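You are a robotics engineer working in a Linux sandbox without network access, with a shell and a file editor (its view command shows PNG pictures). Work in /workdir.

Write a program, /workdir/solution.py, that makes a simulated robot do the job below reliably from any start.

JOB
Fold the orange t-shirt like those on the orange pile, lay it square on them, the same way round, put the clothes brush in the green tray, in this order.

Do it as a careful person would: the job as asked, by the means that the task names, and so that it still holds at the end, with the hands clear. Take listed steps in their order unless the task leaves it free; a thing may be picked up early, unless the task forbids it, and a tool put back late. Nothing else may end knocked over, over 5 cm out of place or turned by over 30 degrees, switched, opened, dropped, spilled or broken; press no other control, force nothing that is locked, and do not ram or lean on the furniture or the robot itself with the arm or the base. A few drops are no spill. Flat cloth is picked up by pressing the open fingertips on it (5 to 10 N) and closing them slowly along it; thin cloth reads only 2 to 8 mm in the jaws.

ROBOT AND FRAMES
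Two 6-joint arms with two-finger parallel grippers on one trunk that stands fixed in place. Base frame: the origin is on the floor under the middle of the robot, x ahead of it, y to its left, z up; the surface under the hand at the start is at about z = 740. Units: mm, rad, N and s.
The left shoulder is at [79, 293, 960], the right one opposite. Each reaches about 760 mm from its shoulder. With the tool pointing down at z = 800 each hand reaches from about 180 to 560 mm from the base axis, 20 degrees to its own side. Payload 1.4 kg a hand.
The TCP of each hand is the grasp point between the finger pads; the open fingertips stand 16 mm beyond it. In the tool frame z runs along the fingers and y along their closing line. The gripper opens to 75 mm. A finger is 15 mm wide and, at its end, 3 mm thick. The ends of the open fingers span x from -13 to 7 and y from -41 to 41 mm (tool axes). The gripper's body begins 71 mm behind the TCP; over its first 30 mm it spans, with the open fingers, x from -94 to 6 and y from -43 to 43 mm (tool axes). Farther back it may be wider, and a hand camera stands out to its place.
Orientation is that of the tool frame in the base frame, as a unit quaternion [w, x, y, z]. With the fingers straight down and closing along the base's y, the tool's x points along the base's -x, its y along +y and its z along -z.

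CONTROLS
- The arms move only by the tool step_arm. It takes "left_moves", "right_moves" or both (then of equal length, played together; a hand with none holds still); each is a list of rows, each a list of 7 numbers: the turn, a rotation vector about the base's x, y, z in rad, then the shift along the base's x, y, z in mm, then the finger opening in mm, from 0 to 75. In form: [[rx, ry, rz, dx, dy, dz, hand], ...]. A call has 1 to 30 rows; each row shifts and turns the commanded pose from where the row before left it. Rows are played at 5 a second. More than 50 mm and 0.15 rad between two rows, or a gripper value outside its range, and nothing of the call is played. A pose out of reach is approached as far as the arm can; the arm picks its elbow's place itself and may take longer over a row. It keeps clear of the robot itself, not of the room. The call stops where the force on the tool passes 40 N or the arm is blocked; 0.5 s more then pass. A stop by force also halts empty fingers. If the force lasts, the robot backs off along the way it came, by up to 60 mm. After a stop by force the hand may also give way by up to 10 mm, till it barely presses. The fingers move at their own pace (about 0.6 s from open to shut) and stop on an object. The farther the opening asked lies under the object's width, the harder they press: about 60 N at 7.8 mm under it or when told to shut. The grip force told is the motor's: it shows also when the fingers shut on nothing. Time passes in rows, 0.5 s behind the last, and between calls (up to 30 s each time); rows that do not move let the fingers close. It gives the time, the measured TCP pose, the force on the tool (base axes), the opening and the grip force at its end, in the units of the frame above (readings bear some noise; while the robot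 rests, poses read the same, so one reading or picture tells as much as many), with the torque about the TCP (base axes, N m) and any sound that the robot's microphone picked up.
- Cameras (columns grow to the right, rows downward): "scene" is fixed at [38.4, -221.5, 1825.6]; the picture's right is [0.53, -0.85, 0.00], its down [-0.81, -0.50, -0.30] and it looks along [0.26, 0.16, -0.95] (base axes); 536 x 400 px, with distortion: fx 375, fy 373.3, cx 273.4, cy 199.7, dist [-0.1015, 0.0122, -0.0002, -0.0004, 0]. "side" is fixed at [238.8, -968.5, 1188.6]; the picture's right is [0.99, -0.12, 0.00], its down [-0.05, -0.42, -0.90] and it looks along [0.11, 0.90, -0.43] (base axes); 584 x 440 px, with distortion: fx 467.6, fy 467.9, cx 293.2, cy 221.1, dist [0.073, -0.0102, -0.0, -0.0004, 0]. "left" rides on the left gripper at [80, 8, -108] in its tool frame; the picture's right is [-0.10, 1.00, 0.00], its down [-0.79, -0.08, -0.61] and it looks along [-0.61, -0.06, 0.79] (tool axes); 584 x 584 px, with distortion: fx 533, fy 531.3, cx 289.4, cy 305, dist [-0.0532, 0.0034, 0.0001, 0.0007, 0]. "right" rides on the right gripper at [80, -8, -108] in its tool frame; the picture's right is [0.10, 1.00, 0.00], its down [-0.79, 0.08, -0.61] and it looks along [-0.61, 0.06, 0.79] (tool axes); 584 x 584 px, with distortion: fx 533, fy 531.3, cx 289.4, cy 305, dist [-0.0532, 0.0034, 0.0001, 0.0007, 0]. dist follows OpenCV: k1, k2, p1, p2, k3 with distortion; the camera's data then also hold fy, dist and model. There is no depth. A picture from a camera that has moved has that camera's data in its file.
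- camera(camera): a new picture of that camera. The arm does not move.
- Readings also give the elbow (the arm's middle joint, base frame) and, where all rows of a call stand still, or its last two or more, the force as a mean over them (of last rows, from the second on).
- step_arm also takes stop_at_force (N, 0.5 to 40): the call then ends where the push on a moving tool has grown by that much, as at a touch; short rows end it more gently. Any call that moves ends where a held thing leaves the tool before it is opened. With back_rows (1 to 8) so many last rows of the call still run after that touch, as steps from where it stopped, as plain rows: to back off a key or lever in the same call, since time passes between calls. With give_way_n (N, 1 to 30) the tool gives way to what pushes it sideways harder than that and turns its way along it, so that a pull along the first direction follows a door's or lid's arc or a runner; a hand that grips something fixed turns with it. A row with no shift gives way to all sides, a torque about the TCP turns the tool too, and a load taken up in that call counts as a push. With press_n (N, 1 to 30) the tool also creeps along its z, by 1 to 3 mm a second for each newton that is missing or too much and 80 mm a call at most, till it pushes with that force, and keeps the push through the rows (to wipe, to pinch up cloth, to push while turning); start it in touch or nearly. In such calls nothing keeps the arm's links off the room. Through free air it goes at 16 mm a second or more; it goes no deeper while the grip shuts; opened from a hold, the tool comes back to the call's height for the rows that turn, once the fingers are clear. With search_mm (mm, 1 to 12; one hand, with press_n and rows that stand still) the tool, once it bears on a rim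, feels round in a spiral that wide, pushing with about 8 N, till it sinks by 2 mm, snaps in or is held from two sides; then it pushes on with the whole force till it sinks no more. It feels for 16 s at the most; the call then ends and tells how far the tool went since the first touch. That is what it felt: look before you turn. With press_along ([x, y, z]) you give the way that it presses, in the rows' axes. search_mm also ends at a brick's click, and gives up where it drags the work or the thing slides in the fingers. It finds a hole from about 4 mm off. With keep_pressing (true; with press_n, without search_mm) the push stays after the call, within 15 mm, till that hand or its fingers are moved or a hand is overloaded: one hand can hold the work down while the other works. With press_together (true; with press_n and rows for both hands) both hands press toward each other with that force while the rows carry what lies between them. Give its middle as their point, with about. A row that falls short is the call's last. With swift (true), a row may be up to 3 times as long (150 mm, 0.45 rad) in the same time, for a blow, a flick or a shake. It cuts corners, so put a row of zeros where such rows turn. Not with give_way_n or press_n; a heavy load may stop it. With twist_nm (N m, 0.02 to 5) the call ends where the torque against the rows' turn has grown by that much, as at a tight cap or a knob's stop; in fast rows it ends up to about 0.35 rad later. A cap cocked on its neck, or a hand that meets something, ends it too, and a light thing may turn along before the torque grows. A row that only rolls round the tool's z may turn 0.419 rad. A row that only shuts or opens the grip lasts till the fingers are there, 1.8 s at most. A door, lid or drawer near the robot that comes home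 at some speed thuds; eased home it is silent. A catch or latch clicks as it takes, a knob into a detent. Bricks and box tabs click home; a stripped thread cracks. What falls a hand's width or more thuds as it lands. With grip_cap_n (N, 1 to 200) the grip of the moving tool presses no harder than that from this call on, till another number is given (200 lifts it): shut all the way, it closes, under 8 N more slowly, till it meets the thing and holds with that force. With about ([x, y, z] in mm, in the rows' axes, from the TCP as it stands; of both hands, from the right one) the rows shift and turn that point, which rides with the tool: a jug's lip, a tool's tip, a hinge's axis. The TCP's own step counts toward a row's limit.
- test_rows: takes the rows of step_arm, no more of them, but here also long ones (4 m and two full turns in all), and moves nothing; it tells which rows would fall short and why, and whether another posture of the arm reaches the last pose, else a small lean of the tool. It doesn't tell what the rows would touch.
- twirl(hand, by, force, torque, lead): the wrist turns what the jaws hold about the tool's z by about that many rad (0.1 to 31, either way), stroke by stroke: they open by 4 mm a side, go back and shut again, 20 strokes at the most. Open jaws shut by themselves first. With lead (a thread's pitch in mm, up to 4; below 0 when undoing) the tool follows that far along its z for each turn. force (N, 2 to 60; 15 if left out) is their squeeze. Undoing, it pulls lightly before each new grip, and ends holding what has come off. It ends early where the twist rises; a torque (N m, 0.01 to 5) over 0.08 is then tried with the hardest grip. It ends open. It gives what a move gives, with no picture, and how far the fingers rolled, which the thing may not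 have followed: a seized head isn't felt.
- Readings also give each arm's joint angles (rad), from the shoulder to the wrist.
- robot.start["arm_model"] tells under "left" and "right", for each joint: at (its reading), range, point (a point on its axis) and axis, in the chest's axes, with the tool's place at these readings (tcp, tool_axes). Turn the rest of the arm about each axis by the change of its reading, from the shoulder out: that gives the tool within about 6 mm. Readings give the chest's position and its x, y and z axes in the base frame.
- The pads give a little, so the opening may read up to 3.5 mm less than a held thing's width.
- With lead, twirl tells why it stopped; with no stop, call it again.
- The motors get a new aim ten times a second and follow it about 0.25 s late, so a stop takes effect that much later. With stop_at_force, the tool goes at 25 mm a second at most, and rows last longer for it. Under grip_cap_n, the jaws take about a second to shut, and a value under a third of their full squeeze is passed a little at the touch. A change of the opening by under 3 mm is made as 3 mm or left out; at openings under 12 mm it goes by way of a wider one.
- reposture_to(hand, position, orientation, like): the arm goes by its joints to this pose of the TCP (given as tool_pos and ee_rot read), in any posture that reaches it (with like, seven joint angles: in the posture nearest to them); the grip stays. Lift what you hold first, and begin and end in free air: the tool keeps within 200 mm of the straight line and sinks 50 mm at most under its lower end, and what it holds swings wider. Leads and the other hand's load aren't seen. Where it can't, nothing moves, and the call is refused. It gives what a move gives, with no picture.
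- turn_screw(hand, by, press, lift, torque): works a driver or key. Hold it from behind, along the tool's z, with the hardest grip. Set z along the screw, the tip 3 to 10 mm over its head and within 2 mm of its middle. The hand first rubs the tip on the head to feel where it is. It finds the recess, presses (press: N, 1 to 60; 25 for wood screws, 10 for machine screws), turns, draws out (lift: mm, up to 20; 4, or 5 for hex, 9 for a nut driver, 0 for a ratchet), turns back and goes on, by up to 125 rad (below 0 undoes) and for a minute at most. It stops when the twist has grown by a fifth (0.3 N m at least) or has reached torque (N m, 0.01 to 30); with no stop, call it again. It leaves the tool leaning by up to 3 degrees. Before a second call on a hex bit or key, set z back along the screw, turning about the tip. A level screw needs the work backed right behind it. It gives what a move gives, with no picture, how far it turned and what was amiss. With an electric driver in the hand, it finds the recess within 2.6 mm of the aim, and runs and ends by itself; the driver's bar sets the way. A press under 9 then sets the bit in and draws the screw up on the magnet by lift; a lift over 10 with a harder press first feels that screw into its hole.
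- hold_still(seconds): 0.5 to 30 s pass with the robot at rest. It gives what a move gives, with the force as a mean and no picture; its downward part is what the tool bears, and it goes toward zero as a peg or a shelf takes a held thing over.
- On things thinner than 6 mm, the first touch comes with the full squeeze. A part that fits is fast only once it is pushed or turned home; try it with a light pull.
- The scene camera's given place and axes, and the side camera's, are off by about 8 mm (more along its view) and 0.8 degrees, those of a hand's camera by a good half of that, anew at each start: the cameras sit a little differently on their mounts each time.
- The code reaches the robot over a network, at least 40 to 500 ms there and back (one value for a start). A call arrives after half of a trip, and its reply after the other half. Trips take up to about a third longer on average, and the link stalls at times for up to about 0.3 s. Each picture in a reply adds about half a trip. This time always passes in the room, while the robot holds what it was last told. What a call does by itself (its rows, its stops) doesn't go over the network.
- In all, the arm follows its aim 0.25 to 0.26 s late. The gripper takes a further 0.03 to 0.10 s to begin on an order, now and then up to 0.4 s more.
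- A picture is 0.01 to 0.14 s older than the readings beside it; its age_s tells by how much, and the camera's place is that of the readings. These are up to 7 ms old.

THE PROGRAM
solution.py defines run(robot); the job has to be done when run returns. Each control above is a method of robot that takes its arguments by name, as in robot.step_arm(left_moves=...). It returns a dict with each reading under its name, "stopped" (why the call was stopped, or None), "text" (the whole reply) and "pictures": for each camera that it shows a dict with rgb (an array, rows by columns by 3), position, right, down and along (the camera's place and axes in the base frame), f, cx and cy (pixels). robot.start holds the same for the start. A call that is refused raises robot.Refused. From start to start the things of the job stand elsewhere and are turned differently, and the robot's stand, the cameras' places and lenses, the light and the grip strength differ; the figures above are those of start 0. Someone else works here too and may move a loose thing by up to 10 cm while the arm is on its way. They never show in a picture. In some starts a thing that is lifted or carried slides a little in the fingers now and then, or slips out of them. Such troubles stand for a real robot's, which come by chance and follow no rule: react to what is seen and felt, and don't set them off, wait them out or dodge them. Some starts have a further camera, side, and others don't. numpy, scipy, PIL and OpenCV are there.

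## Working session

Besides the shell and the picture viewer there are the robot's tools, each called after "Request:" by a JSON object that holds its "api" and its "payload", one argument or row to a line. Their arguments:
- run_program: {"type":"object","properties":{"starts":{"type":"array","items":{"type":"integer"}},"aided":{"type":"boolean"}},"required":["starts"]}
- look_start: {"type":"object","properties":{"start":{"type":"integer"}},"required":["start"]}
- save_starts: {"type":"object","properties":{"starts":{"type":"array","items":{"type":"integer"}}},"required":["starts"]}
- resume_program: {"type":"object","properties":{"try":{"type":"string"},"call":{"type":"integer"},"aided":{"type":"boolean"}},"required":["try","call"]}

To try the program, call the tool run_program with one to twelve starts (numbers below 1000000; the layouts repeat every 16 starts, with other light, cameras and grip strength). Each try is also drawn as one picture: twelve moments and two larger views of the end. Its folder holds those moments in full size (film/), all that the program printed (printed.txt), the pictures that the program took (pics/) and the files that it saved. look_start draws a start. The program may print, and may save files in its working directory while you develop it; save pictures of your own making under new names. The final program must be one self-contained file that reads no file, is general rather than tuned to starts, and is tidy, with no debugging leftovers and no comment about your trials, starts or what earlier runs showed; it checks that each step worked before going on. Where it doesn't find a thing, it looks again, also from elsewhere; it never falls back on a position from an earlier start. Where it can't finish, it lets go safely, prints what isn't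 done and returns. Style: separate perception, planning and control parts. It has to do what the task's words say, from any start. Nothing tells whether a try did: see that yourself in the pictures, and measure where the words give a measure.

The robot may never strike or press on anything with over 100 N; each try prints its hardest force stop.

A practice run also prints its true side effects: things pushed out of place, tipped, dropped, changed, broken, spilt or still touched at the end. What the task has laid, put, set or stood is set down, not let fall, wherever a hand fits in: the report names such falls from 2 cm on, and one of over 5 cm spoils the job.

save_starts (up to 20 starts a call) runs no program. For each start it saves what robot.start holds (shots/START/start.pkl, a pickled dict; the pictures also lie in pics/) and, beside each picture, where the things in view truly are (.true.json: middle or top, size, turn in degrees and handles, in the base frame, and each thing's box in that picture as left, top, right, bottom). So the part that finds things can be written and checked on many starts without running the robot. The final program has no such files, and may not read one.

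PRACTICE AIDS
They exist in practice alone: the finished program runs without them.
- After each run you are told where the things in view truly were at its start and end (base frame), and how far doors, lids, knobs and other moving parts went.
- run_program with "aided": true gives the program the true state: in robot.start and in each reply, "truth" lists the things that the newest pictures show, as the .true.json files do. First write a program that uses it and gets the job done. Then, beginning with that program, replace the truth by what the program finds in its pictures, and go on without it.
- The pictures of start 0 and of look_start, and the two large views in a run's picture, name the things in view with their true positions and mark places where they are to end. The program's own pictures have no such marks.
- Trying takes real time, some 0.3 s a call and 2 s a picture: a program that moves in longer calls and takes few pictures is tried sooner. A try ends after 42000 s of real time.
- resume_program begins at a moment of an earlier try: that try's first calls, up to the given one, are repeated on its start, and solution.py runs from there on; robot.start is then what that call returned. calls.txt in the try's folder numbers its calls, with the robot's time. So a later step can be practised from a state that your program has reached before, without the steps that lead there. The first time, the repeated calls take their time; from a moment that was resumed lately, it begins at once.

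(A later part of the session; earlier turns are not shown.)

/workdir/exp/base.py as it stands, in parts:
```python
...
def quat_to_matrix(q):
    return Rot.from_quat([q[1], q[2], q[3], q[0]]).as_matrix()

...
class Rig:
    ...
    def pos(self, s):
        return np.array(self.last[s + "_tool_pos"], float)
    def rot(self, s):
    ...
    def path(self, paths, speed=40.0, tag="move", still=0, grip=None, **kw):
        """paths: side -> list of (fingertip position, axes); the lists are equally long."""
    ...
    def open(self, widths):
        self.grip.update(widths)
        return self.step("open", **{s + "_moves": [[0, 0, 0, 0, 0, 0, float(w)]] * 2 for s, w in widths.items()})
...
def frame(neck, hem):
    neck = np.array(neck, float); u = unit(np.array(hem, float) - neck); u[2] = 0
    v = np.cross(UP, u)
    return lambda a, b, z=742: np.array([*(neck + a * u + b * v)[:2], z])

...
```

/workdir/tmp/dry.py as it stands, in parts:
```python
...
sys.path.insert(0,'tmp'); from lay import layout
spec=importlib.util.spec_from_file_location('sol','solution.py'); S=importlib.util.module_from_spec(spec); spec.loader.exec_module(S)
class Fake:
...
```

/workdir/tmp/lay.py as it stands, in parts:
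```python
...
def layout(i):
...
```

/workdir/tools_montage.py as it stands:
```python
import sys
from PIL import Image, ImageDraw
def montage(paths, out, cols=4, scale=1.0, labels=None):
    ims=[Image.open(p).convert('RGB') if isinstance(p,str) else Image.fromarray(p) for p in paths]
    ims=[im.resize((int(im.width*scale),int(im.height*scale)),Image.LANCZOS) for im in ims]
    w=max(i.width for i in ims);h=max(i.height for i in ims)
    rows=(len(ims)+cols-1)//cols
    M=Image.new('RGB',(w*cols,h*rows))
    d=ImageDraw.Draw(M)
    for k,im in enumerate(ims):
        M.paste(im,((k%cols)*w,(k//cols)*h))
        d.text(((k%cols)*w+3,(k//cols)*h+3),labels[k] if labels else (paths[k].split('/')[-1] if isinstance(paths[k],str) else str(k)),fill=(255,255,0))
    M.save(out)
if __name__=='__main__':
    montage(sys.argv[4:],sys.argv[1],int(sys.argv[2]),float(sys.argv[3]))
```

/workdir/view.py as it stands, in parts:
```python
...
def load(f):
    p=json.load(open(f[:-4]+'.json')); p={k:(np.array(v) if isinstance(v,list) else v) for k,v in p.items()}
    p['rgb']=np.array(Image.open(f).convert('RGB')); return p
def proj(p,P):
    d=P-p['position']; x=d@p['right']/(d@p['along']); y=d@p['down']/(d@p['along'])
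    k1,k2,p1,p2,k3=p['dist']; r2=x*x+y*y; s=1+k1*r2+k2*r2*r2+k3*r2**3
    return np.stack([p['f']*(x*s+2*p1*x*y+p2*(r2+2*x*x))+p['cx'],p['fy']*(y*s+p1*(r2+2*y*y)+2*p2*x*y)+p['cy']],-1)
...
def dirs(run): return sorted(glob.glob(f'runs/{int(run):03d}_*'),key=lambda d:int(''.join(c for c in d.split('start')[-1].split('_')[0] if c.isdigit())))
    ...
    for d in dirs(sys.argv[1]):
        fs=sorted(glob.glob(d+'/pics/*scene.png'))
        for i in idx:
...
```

```bash
cd /workdir && cat > tmp/col.py <<'E'
import pickle,glob,numpy as np,cv2,sys
sys.path.insert(0,'tmp');sys.path.insert(0,'.'); from lay import layout
from view import proj
rows={k:[] for k in ('table','shirt','pile','brush','tray')}
for d in sorted(glob.glob('shots/*'),key=lambda d:int(d[6:])):
    n=int(d[6:]); s=pickle.load(open(d+'/start.pkl','rb')); p={k:(np.array(v) if isinstance(v,list) else v) for k,v in s['pictures']['scene'].items()}
    L=layout(n%16); c=np.array(L['orange shop t-shirt']['centre']); im=p['rgb'].astype(float)
    def near(P,r,score,k):
        u,v=np.round(proj(p,np.array(P,float))).astype(int); w=im[max(0,v-r):v+r,max(0,u-r):u+r].reshape(-1,3)
        return np.median(w[np.argsort(-score(w))[:k]],0) if len(w) else np.zeros(3)
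    tab=near(c+[200,-230,0],12,lambda w:w.sum(1),300); rows['table'].append(tab)
    rows['shirt'].append(near(c+[100,0,0],45,lambda w:w[:,0]-w[:,2],1200)/tab)
    rows['pile'].append(near(L['folded orange t-shirt']['centre'],30,lambda w:w[:,0]-w[:,2],400)/tab)
    rows['brush'].append(near(L['clothes brush']['centre'],20,lambda w:w[:,0]-w[:,2],200)/tab)
    t=L['green tray']; rows['tray'].append(near(t.get('top') or t['centre'],20,lambda w:w[:,1]-w[:,0],600)/tab)
np.set_printoptions(precision=2,suppress=True)
for k,v in rows.items():
    v=np.array(v); print(k,np.percentile(v,[0,10,50,90,100],axis=0).T.round(2).tolist())
    if k!='table':
        print('   (r-b)/r',np.percentile((v[:,0]-v[:,2])/v[:,0],[0,10,50,90,100]),'(g-b)/(r-b)',np.percentile((v[:,1]-v[:,2])/(v[:,0]-v[:,2]),[0,10,50,90,100]))
E
python3 tmp/col.py
```

```text
table [[89.0, 168.1, 199.5, 227.9, 241.0], [88.5, 174.1, 206.0, 223.6, 236.0], [89.0, 170.2, 200.0, 219.2, 228.0]]
shirt [[0.82, 0.84, 0.87, 0.89, 1.82], [0.45, 0.46, 0.47, 0.48, 0.98], [0.27, 0.29, 0.3, 0.31, 0.61]]
   (r-b)/r [0.64 0.64 0.66 0.67 0.68] (g-b)/(r-b) [0.28 0.3  0.31 0.31 0.32]
pile [[0.82, 0.86, 0.89, 0.91, 1.89], [0.42, 0.45, 0.47, 0.49, 0.99], [0.24, 0.26, 0.27, 0.28, 0.55]]
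   (r-b)/r [0.68 0.69 0.7  0.71 0.72] (g-b)/(r-b) [0.31 0.31 0.32 0.33 0.34]
brush [[0.62, 0.66, 0.76, 0.8, 1.44], [0.47, 0.5, 0.59, 0.64, 1.1], [0.32, 0.34, 0.4, 0.43, 0.72]]
   (r-b)/r [0.44 0.45 0.47 0.5  0.51] (g-b)/(r-b) [0.48 0.5  0.54 0.56 0.58]
tray [[0.34, 0.35, 0.39, 0.42, 0.88], [0.68, 0.71, 0.74, 0.77, 1.65], [0.41, 0.42, 0.45, 0.49, 1.0]]
   (r-b)/r [-0.22 -0.22 -0.19 -0.16 -0.14] (g-b)/(r-b) [-5.26 -4.3  -3.9  -3.63 -3.48]
```

```bash
cd /workdir
cat > src/0_head.py <<'E'
"""Fold the orange t-shirt, lay it on the orange pile, put the clothes brush in the green tray.

The shirt stays print up throughout. It is slid round until it lies crosswise, both sides are
folded under, the strip is slid on until its collar points away, and it is lifted by its middle
line, which halves it, and laid on the pile. Units: mm, rad, N; base frame.
"""
import itertools
import math
from dataclasses import dataclass, replace

import cv2
import numpy as np
from scipy import ndimage
from scipy.optimize import least_squares
from scipy.spatial.transform import Rotation

SIDES = ("left", "right")
SIGN = {"left": 1, "right": -1}
TABLE = 740.0
CLOTH = TABLE + 2.0
UP = np.array([0.0, 0.0, 1.0])
FINGERTIP = 16.0
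OPEN = 75.0
rad = math.radians


class Trouble(Exception):
    """A step that cannot be finished."""


def wrap(angle, period=2 * math.pi):
    return (angle + period / 2) % period - period / 2


def direction(angle):
    return np.array([math.cos(angle), math.sin(angle), 0.0])


@dataclass(frozen=True)
class Patch:
    """A rectangle on a level plane; a garment's heading points to its collar."""
    x: float
    y: float
    heading: float
    length: float
    width: float
    z: float = CLOTH

    @property
    def centre(self):
        return np.array([self.x, self.y, self.z])

    @property
    def along(self):
        return direction(self.heading)

    @property
    def across(self):
        return direction(self.heading + math.pi / 2)

    def at(self, along, across, up=0.0):
        return self.centre + along * self.along + across * self.across + up * UP

    def local(self, points):
        return (np.asarray(points)[..., :2] - self.centre[:2]) @ np.array([self.along[:2], self.across[:2]]).T

    def holds(self, points, margin=0.0):
        return (abs(self.local(points)) <= np.array([self.length, self.width]) / 2 + margin).all(-1)

    def corners(self):
        return np.array([self.at(a * self.length / 2, b * self.width / 2) for a in (-1, 1) for b in (-1, 1)])

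    def moved(self, along=0.0, across=0.0, turn=0.0, **changes):
        x, y, _ = self.at(along, across)
        return replace(self, x=x, y=y, heading=self.heading + turn, **changes)

    def toward(self, other, share):
        x, y, _ = self.centre + (other.centre - self.centre) * share
        return replace(self, x=x, y=y, heading=self.heading + wrap(other.heading - self.heading) * share)
E
cat > src/1_perception.py <<'E'
# ---------------------------------------------------------------------------- perception

WORKSPACE = Patch(520.0, 0.0, 0.0, 720.0, 1500.0)
TIP_CORNERS = np.array([[7.0, -39.0, FINGERTIP], [7.0, 39.0, FINGERTIP]])


class View:
    """A picture with its camera; shift corrects the camera's given place."""

    def __init__(self, picture, shift=0.0):
        self.rgb = np.asarray(picture["rgb"], np.float32)
        self.position = np.array(picture["position"], float) + shift
        self.axes = np.array([picture["right"], picture["down"], picture["along"]], float)
        self.focal = np.array([picture["f"], picture.get("fy", picture["f"])], float)
        self.middle = np.array([picture["cx"], picture["cy"]], float)
        self.distortion = picture.get("dist", [0.0] * 5)

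    def project(self, points):
        x, y, depth = np.moveaxis((points - self.position) @ self.axes.T, -1, 0)
        x, y = np.clip([x, y] / np.maximum(depth, 1e-3), -1.3, 1.3)
        k1, k2, p1, p2, k3 = self.distortion
        r2 = x * x + y * y
        gain = 1 + r2 * (k1 + r2 * (k2 + r2 * k3))
        u = x * gain + 2 * p1 * x * y + p2 * (r2 + 2 * x * x)
        v = y * gain + 2 * p2 * x * y + p1 * (r2 + 2 * y * y)
        return np.stack([u, v], -1) * self.focal + self.middle


class Plan:
    """What a view shows of a patch, as if seen from straight above, with the white set neutral."""

    def __init__(self, view, patch, step):
        self.step = step
        along, across = np.meshgrid(*[np.arange(-round(size / 2 / step), round(size / 2 / step) + 1) * step
                                      for size in (patch.length, patch.width)], indexing="ij")
        self.points = patch.centre + along[..., None] * patch.along + across[..., None] * patch.across
        pixels = view.project(self.points).astype(np.float32)
        self.seen = ((pixels >= 0) & (pixels <= np.array(view.rgb.shape[1::-1]) - 1)).all(-1)
        rgb = cv2.remap(cv2.GaussianBlur(view.rgb, (0, 0), 0.6), pixels[..., 0], pixels[..., 1], cv2.INTER_LINEAR)
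        floor = rgb.min(-1) * self.seen
        white = np.median(rgb[floor >= np.percentile(floor, 88)], axis=0)
        self.red, self.green, self.blue = np.moveaxis(rgb / np.maximum(white, 1.0), -1, 0) * self.seen
        self.warmth = (self.red - self.blue) / np.maximum(self.red, 0.05)
        self.hue = (self.green - self.blue) / np.maximum(self.red - self.blue, 0.01)

    def orange(self):
        mask = (self.warmth > 0.33) & (self.hue < 0.43) & (self.red > 0.3)
        return ndimage.binary_fill_holes(ndimage.binary_closing(mask))

    def wooden(self):
        return (self.warmth > 0.28) & (self.hue > 0.42) & (self.hue < 0.8) & (self.red > 0.42)

    def greenish(self):
        return (self.green - np.maximum(self.red, self.blue) > 0.18 * self.green) & (self.green > 0.2)

    def paleness(self):
        return np.clip(self.blue / np.maximum(self.red, 0.05), 0, 1).astype(np.float32)

    def depth(self, mask):
        return cv2.distanceTransform(mask.astype(np.uint8), cv2.DIST_L2, cv2.DIST_MASK_PRECISE) * self.step

    def blobs(self, mask, least_area):
        """The connected parts of a mask, the largest first."""
        labels, _ = ndimage.label(mask)
        areas = np.bincount(labels.ravel())[1:] * self.step ** 2
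        return [labels == i + 1 for i in np.argsort(-areas) if areas[i] >= least_area]


def around(patch, margin, **changes):
    return replace(patch, length=patch.length + 2 * margin, width=patch.width + 2 * margin, **changes)


def enclosing(points):
    """The smallest rectangle round some points of a level plane."""
    (x, y), (first, second), angle = cv2.minAreaRect(points[:, :2].astype(np.float32))
    heading = wrap(rad(angle + (90 if second > first else 0)), math.pi)
    return Patch(x, y, heading, max(first, second), min(first, second), points[0, 2])


def edges(points, patch, stations):
    """The right and the left edge of a shape at some stations along a patch."""
    along, across = patch.local(points).T
    slices = [across[abs(along - station) < 4] for station in stations]
    return np.array([(part.min(), part.max()) if len(part) else (np.nan, np.nan) for part in slices]).T


def straight_line(stations, values):
    """Slope and offset of a line through the values, unmoved by a few strays."""
    known = np.isfinite(values)
    if known.sum() < len(values) / 2:
        return 0.0, 0.0
    return least_squares(lambda line: np.polyval(line, stations[known]) - values[known], [0.0, 0.0],
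                         loss="soft_l1", f_scale=1.5).x


def square_up(points, patch):
    """Lay a patch on a shape's middle line, from end to end, as wide as its hem half."""
    for _ in range(3):
        low, high = np.percentile(patch.local(points)[:, 0], [0.2, 99.9])
        patch = patch.moved(along=(low + high) / 2, length=high - low)
        stations = np.linspace(-0.45, 0.38, 40) * patch.length
        right, left = edges(points, patch, stations)
        slope, offset = straight_line(stations, (left + right) / 2)
        patch = patch.moved(across=offset, turn=math.atan(slope), width=np.nanmedian((left - right)[stations < 0]))
    return patch


def mirror_axis(plan, mask):
    """The heading of a flat shirt: along its axis of symmetry, toward the wider end."""
    points = plan.points[mask][::7, :2]
    centre = points.mean(0)
    hull = set(map(tuple, np.round(points / 12).astype(int)))

    def match(angle):
        normal = direction(angle + math.pi / 2)[:2]
        mirrored = points - 2 * np.outer((points - centre) @ normal, normal)
        return sum(cell in hull for cell in map(tuple, np.round(mirrored / 12).astype(int)))

    patch = Patch(*centre, max(np.radians(np.arange(0, 180, 3)), key=match), 0.0, 0.0)
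    along, across = patch.local(points).T
    return patch if np.average(along, weights=across ** 4) > 0 else patch.moved(turn=-math.pi)


def find_garments(view):
    """The flat shirt and, roughly, the orange pile; either may be None."""
    plan = Plan(view, WORKSPACE, 2.5)
    orange = plan.orange()
    cores = plan.blobs(plan.depth(orange) > 60, 400)
    if len(cores) < 2:
        return None, None
    pile = around(enclosing(plan.points[cores[1]]), 60)
    rest = next(blob for blob in plan.blobs(orange & ~pile.holds(plan.points, 6), 400) if blob[cores[0]].any())
    return square_up(plan.points[rest], mirror_axis(plan, rest)), pile


def garment_points(view, guess, pile):
    """The points of the garment that lies about where guess is."""
    plan = Plan(view, around(guess, 230), 2.0)
    blobs = plan.blobs(plan.orange() & ~pile.holds(plan.points, 14), 20000)
    return plan.points[blobs[0]] if blobs else None


def find_print(view, patch):
    """The middle of the boldest part of the print on a garment."""
    plan = Plan(view, around(patch, 60), 2.0)
    inside = (plan.depth(plan.orange()) > 25) & patch.holds(plan.points)
    if not inside.any():
        return None
    pale = (plan.paleness() - np.median(plan.paleness()[inside])) * inside
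    boldness = cv2.GaussianBlur(pale, (0, 0), 18 / plan.step)
    return plan.points.reshape(-1, 3)[boldness.argmax()]


def find_pile(view, guess):
    """The top of the pile that lies about where guess is; its print lies toward the folded end."""
    plan = Plan(view, around(guess, 160), 1.5)
    orange = plan.orange()
    depth = plan.depth(orange)
    cores = [core for core in plan.blobs(depth > 60, 400) if enclosing(plan.points[core]).length < 150]
    if not cores:
        return None
    core = min(cores, key=lambda blob: np.linalg.norm(plan.points[blob].mean(0) - guess.centre))
    top = orange & around(enclosing(plan.points[core]), 64).holds(plan.points)
    points = plan.points[top]
    inside = top & (depth > 12)
    ink = np.maximum(plan.paleness()[inside] - np.median(plan.paleness()[inside]) - 0.12, 0)
    if ink.sum() == 0:
        return None
    middle = np.average(plan.points[inside], axis=0, weights=ink)
    pile = enclosing(points)
    spread = lambda patch: np.average(patch.local(plan.points[inside])[:, 0] - patch.local(middle)[0], weights=ink * 0 + 1)
    pile = max((pile.moved(turn=k * math.pi / 2) for k in range(4)), key=spread)
    for _ in range(2):
        stations = np.linspace(-0.3, 0.2, 20) * pile.length
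        slopes = [straight_line(stations, edge)[0] for edge in edges(points, pile, stations)]
        pile = pile.moved(turn=math.atan(np.mean(slopes)))
    low, high = np.percentile(pile.local(points), [0.3, 99.7], axis=0)
    flank = (pile.local(view.position) - pile.local(middle)) * (pile.z - TABLE - 12) / (view.position[2] - pile.z)
    low, high = low - np.minimum(flank, 0), high - np.maximum(flank, 0)
    pile = pile.moved(along=(low[0] + high[0]) / 2, across=pile.local(middle)[1], length=high[0] - low[0],
                      width=high[1] - low[1])
    return replace(pile, heading=wrap(pile.heading))


def find_box(plan, mask, lengths, widths):
    """The largest well-filled rectangle of about the given size in a mask."""
    for blob in plan.blobs(ndimage.binary_opening(ndimage.binary_closing(mask, iterations=2), iterations=2), 1200):
        box = enclosing(plan.points[blob])
        filled = ndimage.binary_fill_holes(blob).sum() * plan.step ** 2 > 0.6 * box.length * box.width
        if filled and lengths[0] < box.length < lengths[1] and widths[0] < box.width < widths[1]:
            return box
    return None


def find_brush(view, region):
    plan = Plan(view, region, 2.0)
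    return find_box(plan, plan.wooden(), (85, 150), (16, 62))


def find_tray(view, region):
    plan = Plan(view, region, 2.0)
    return find_box(plan, plan.greenish(), (135, 230), (60, 125))


def mount_error(picture, tcp, axes):
    """How far a hand camera sits from its given place (tool axes), told by the open fingertips."""
    view = View(picture)
    corners = tcp + TIP_CORNERS @ axes.T
    red = cv2.GaussianBlur(view.rgb[..., 0], (0, 0), 1.0)
    tips = []
    for column, row in np.round(view.project(corners)).astype(int):
        window = red[row - 60:row + 110, column - 70:column + 70]
        dark, light = np.percentile(window, [3, 75])
        labels, _ = ndimage.label(window < dark + 0.4 * (light - dark))
        rows, columns = np.nonzero(labels == np.bincount(labels[-1], minlength=2)[1:].argmax() + 1)
        if len(rows) < 500 or rows.min() == 0:
            return None
        tips.append([column - 70 + columns[rows <= rows.min() + 4].mean(), row - 60 + rows.min()])
    found = least_squares(lambda error: (view.project(corners - axes @ error) - tips).ravel(), np.zeros(3))
    return found.x if np.linalg.norm(found.x) < 18 and abs(found.fun).max() < 8 else None


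def scene_error(scene, close, spot, level):
    """What must be added to the scene camera's places, told by a print that a hand camera sees
    at the touched spot; level is that spot's true height."""
    near = Plan(close, Patch(*spot[:2], 0.0, 130.0, 130.0, spot[2]), 0.5)
    clear = ndimage.binary_erosion(near.red > 0.55 * np.percentile(near.red[near.seen], 70), iterations=6)
    clear = clear.astype(np.float32)
    pale = cv2.GaussianBlur(near.paleness() * clear, (0, 0), 5) / (cv2.GaussianBlur(clear, (0, 0), 5) + 1e-6)
    pale, clear = pale[::2, ::2], clear[::2, ::2]
    far = Plan(scene, Patch(*spot[:2], 0.0, 230.0, 230.0, level), 1.0).paleness()
    best = (0.6, None)
    for degrees in range(-8, 9, 2):
        turn = cv2.getRotationMatrix2D((65, 65), degrees, 1.0)
        scores = cv2.matchTemplate(far, cv2.warpAffine(pale, turn, pale.shape), cv2.TM_CCOEFF_NORMED,
                                   mask=cv2.warpAffine(clear, turn, pale.shape, flags=cv2.INTER_NEAREST))
        scores = np.nan_to_num(scores, posinf=0, neginf=0)
        if scores.max() > best[0]:
            best = (scores.max(), np.array([*(50 - np.array(np.unravel_index(scores.argmax(), scores.shape))), 0.0]))
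    return best[1]
E
cat > mk2.py <<'E'
import sys,glob,pickle
src='\n\n'.join(open(f).read() for f in sorted(glob.glob('src/*.py')))
if sys.argv[1:]:
    ids={tuple(int(round(x*10)) for x in pickle.load(open(d+'/start.pkl','rb'))['pictures']['scene']['position']):int(d[6:]) for d in glob.glob('shots/*')}
    src+="\n\nIDS="+repr(ids)+"\n"+'\n'.join(open(f).read() for f in sys.argv[1:])
compile(src,'solution.py','exec')
open('solution.py','w').write(src)
E
cat > tmp/pt.py <<'E'
import sys,glob,pickle,numpy as np,time
sys.path.insert(0,'.');sys.path.insert(0,'tmp')
from lay import layout
from view import load,dirs
import types
S=types.ModuleType('S'); sys.modules['S']=S
exec(compile('\n'.join(open(f).read() for f in sorted(glob.glob('src/*.py'))),'src','exec'),S.__dict__)
def fmt(p): return 'None' if p is None else f'({p.x:.0f},{p.y:.0f},{np.degrees(p.heading):.1f}d,{p.length:.0f}x{p.width:.0f})'
def num(d): return int(''.join(c for c in d.split('start')[-1].split('_')[0] if c.isdigit()))
E
python3 - <<'E'
import sys; sys.path.insert(0,'tmp')
from pt import *
from base import quat_to_matrix
E=[];models=set()
for d in sorted(glob.glob('shots/*')):
    s=pickle.load(open(d+'/start.pkl','rb'))
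    for p in s['pictures'].values(): models.add(p['model'])
    for side in S.SIDES:
        e=S.mount_error(s['pictures'][side],np.array(s[side+'_tool_pos']),quat_to_matrix(s[side+'_ee_rot']))
        if e is not None: E.append([*e,side=='left'])
E=np.array(E); print(models,len(E)); 
for k in (0,1): print(E[E[:,3]==k].mean(0).round(1),E[E[:,3]==k].std(0).round(1))
for d in dirs(13):
    fs=sorted(glob.glob(d+'/pics/*scene.png')); v=S.View(load(fs[1])); t0=time.time()
    sh,pl=S.find_garments(v); p2=S.find_pile(v,S.replace(pl,z=777))
    v2=S.View(load(fs[2])); st=S.square_up(S.garment_points(v2,S.replace(sh,z=750),p2),sh)
    tr=S.find_tray(v,S.replace(S.WORKSPACE,z=752)); br=S.find_brush(v,S.replace(S.WORKSPACE,z=768))
    print(num(d),fmt(sh),'pile',fmt(p2),np.round(p2.local(S.find_print(v,p2))),'strip',fmt(st),'tray',fmt(tr),'brush',fmt(br),round(time.time()-t0,1))
E
```

```text
{'radial'} 69
[ 0.9 -0.3  0.8  0. ] [4.5 2.8 5.5 0. ]
[-0.1  0.4  1.1  1. ] [3.9 3.2 4.8 0. ]
0 (497,22,-88.6d,382x295) pile (368,-330,14.9d,180x166) [-24.   0.] strip (489,24,-90.0d,381x148) tray (398,-495,0.0d,172x86) brush (351,382,39.0d,123x40) 0.5
16 (524,16,-88.1d,378x295) pile (394,-332,14.9d,182x161) [-26.  -0.] strip (518,20,-89.6d,378x150) tray (421,-495,0.0d,166x90) brush (380,376,39.3d,116x39) 0.4
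32 (515,35,-89.3d,379x295) pile (389,-314,14.8d,183x164) [-28.   0.] strip (503,34,-90.5d,379x150) tray (416,-477,0.0d,168x86) brush (372,397,38.9d,118x40) 0.4
48 (499,20,-89.3d,379x295) pile (376,-328,15.3d,184x162) [-26.  -0.] strip (494,22,-91.5d,380x144) tray (405,-491,1.1d,167x89) brush (356,383,38.7d,118x40) 0.4
64 (503,28,-89.0d,379x295) pile (371,-320,14.3d,185x167) [-26.  -0.] strip (500,29,-88.2d,375x154) tray (398,-485,0.0d,168x86) brush (363,388,38.7d,118x41) 0.4
80 (502,25,-90.4d,381x295) pile (367,-323,13.5d,179x166) [-24.  -0.] strip (495,24,-91.4d,380x152) tray (393,-487,0.0d,170x86) brush (367,390,38.0d,122x40) 0.4
96 (516,13,-86.8d,382x298) pile (386,-340,15.3d,187x165) [-26.   0.] strip (506,14,-85.9d,374x128) tray (414,-506,0.0d,168x88) brush (369,374,38.7d,117x39) 0.4
112 (506,14,-89.2d,384x298) pile (372,-339,14.6d,187x164) [-26.  -0.] strip (498,17,-90.1d,384x150) tray (400,-505,0.0d,172x90) brush None 0.4
128 (512,-5,-88.4d,381x295) pile (385,-352,14.1d,185x169) [-28.   0.] strip (509,-7,-86.8d,374x150) tray (411,-519,0.0d,170x86) brush (372,352,38.2d,117x43) 0.5
144 (535,-9,-88.4d,385x300) pile (401,-360,13.7d,186x168) [-26.  -0.] strip (525,-5,-89.1d,381x155) tray (428,-526,0.0d,172x88) brush (391,355,38.7d,121x39) 0.5
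```

```bash
cd /workdir && ls -la . src exp tmp && cat mk2.py
```

```text
.:
total 96
drwxr-xr-x  9 agent agent  4096 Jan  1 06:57 .
drwxr-xr-x 22 root  root   4096 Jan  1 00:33 ..
drwxr-xr-x  2 agent agent  4096 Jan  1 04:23 exp
-rw-r--r--  1 agent agent   554 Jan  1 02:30 mk.py
-rw-r--r--  1 agent agent   419 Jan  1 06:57 mk2.py
drwxr-xr-x  2 agent agent  4096 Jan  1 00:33 pics
drwxr-xr-x 70 agent agent  4096 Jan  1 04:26 runs
drwxr-xr-x 40 agent agent  4096 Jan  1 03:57 shots
-rw-r--r--  1 agent agent 26549 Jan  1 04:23 solution.py
drwxr-xr-x  2 agent agent  4096 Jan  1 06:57 src
drwxr-xr-x  3 agent agent  4096 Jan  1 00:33 start0
drwxr-xr-x  2 agent agent  4096 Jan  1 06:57 tmp
-rw-r--r--  1 agent agent   794 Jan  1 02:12 tools_montage.py
-rw-r--r--  1 agent agent   627 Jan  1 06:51 tr.py
-rw-r--r--  1 agent agent  1985 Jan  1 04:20 v2.py
-rw-r--r--  1 agent agent  1761 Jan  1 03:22 view.py

exp:
total 72
drwxr-xr-x 2 agent agent  4096 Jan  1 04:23 .
drwxr-xr-x 9 agent agent  4096 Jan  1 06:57 ..
-rw-r--r-- 1 agent agent 15034 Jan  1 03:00 base.py
-rw-r--r-- 1 agent agent  1442 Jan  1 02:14 e1.py
-rw-r--r-- 1 agent agent  2072 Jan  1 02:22 e2.py
-rw-r--r-- 1 agent agent  1229 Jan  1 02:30 e3.py
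-rw-r--r-- 1 agent agent  2012 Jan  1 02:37 e4.py
-rw-r--r-- 1 agent agent  1431 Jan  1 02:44 e5.py
-rw-r--r-- 1 agent agent  2965 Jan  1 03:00 e6.py
-rw-r--r-- 1 agent agent   866 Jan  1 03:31 e7.py
-rw-r--r-- 1 agent agent  1571 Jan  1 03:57 e8.py
-rw-r--r-- 1 agent agent  1203 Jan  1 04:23 e9.py
-rw-r--r-- 1 agent agent  9151 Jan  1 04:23 lib2.py

src:
total 24
drwxr-xr-x 2 agent agent  4096 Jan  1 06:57 .
drwxr-xr-x 9 agent agent  4096 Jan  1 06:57 ..
-rw-r--r-- 1 agent agent  2415 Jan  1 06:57 0_head.py
-rw-r--r-- 1 agent agent 11902 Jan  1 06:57 1_perception.py

tmp:
total 7532
drwxr-xr-x 2 agent agent    4096 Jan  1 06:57 .
drwxr-xr-x 9 agent agent    4096 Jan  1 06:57 ..
-rw-r--r-- 1 agent agent 1138215 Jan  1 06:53 a.png
-rw-r--r-- 1 agent agent 1801652 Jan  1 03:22 b.png
-rw-r--r-- 1 agent agent    1534 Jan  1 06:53 col.py
-rw-r--r-- 1 agent agent    1652 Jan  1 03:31 dry.py
-rw-r--r-- 1 agent agent    1225 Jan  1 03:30 lay.py
-rw-r--r-- 1 agent agent 2327723 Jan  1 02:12 m1.png
-rw-r--r-- 1 agent agent 2407807 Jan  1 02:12 m2.png
-rw-r--r-- 1 agent agent     520 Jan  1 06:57 pt.py
-rw-r--r-- 1 agent agent     820 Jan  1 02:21 t.py
-rw-r--r-- 1 agent agent    1037 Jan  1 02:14 v.py
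import sys,glob,pickle
src='\n\n'.join(open(f).read() for f in sorted(glob.glob('src/*.py')))
if sys.argv[1:]:
    ids={tuple(int(round(x*10)) for x in pickle.load(open(d+'/start.pkl','rb'))['pictures']['scene']['position']):int(d[6:]) for d in glob.glob('shots/*')}
    src+="\n\nIDS="+repr(ids)+"\n"+'\n'.join(open(f).read() for f in sys.argv[1:])
compile(src,'solution.py','exec')
open('solution.py','w').write(src)
```

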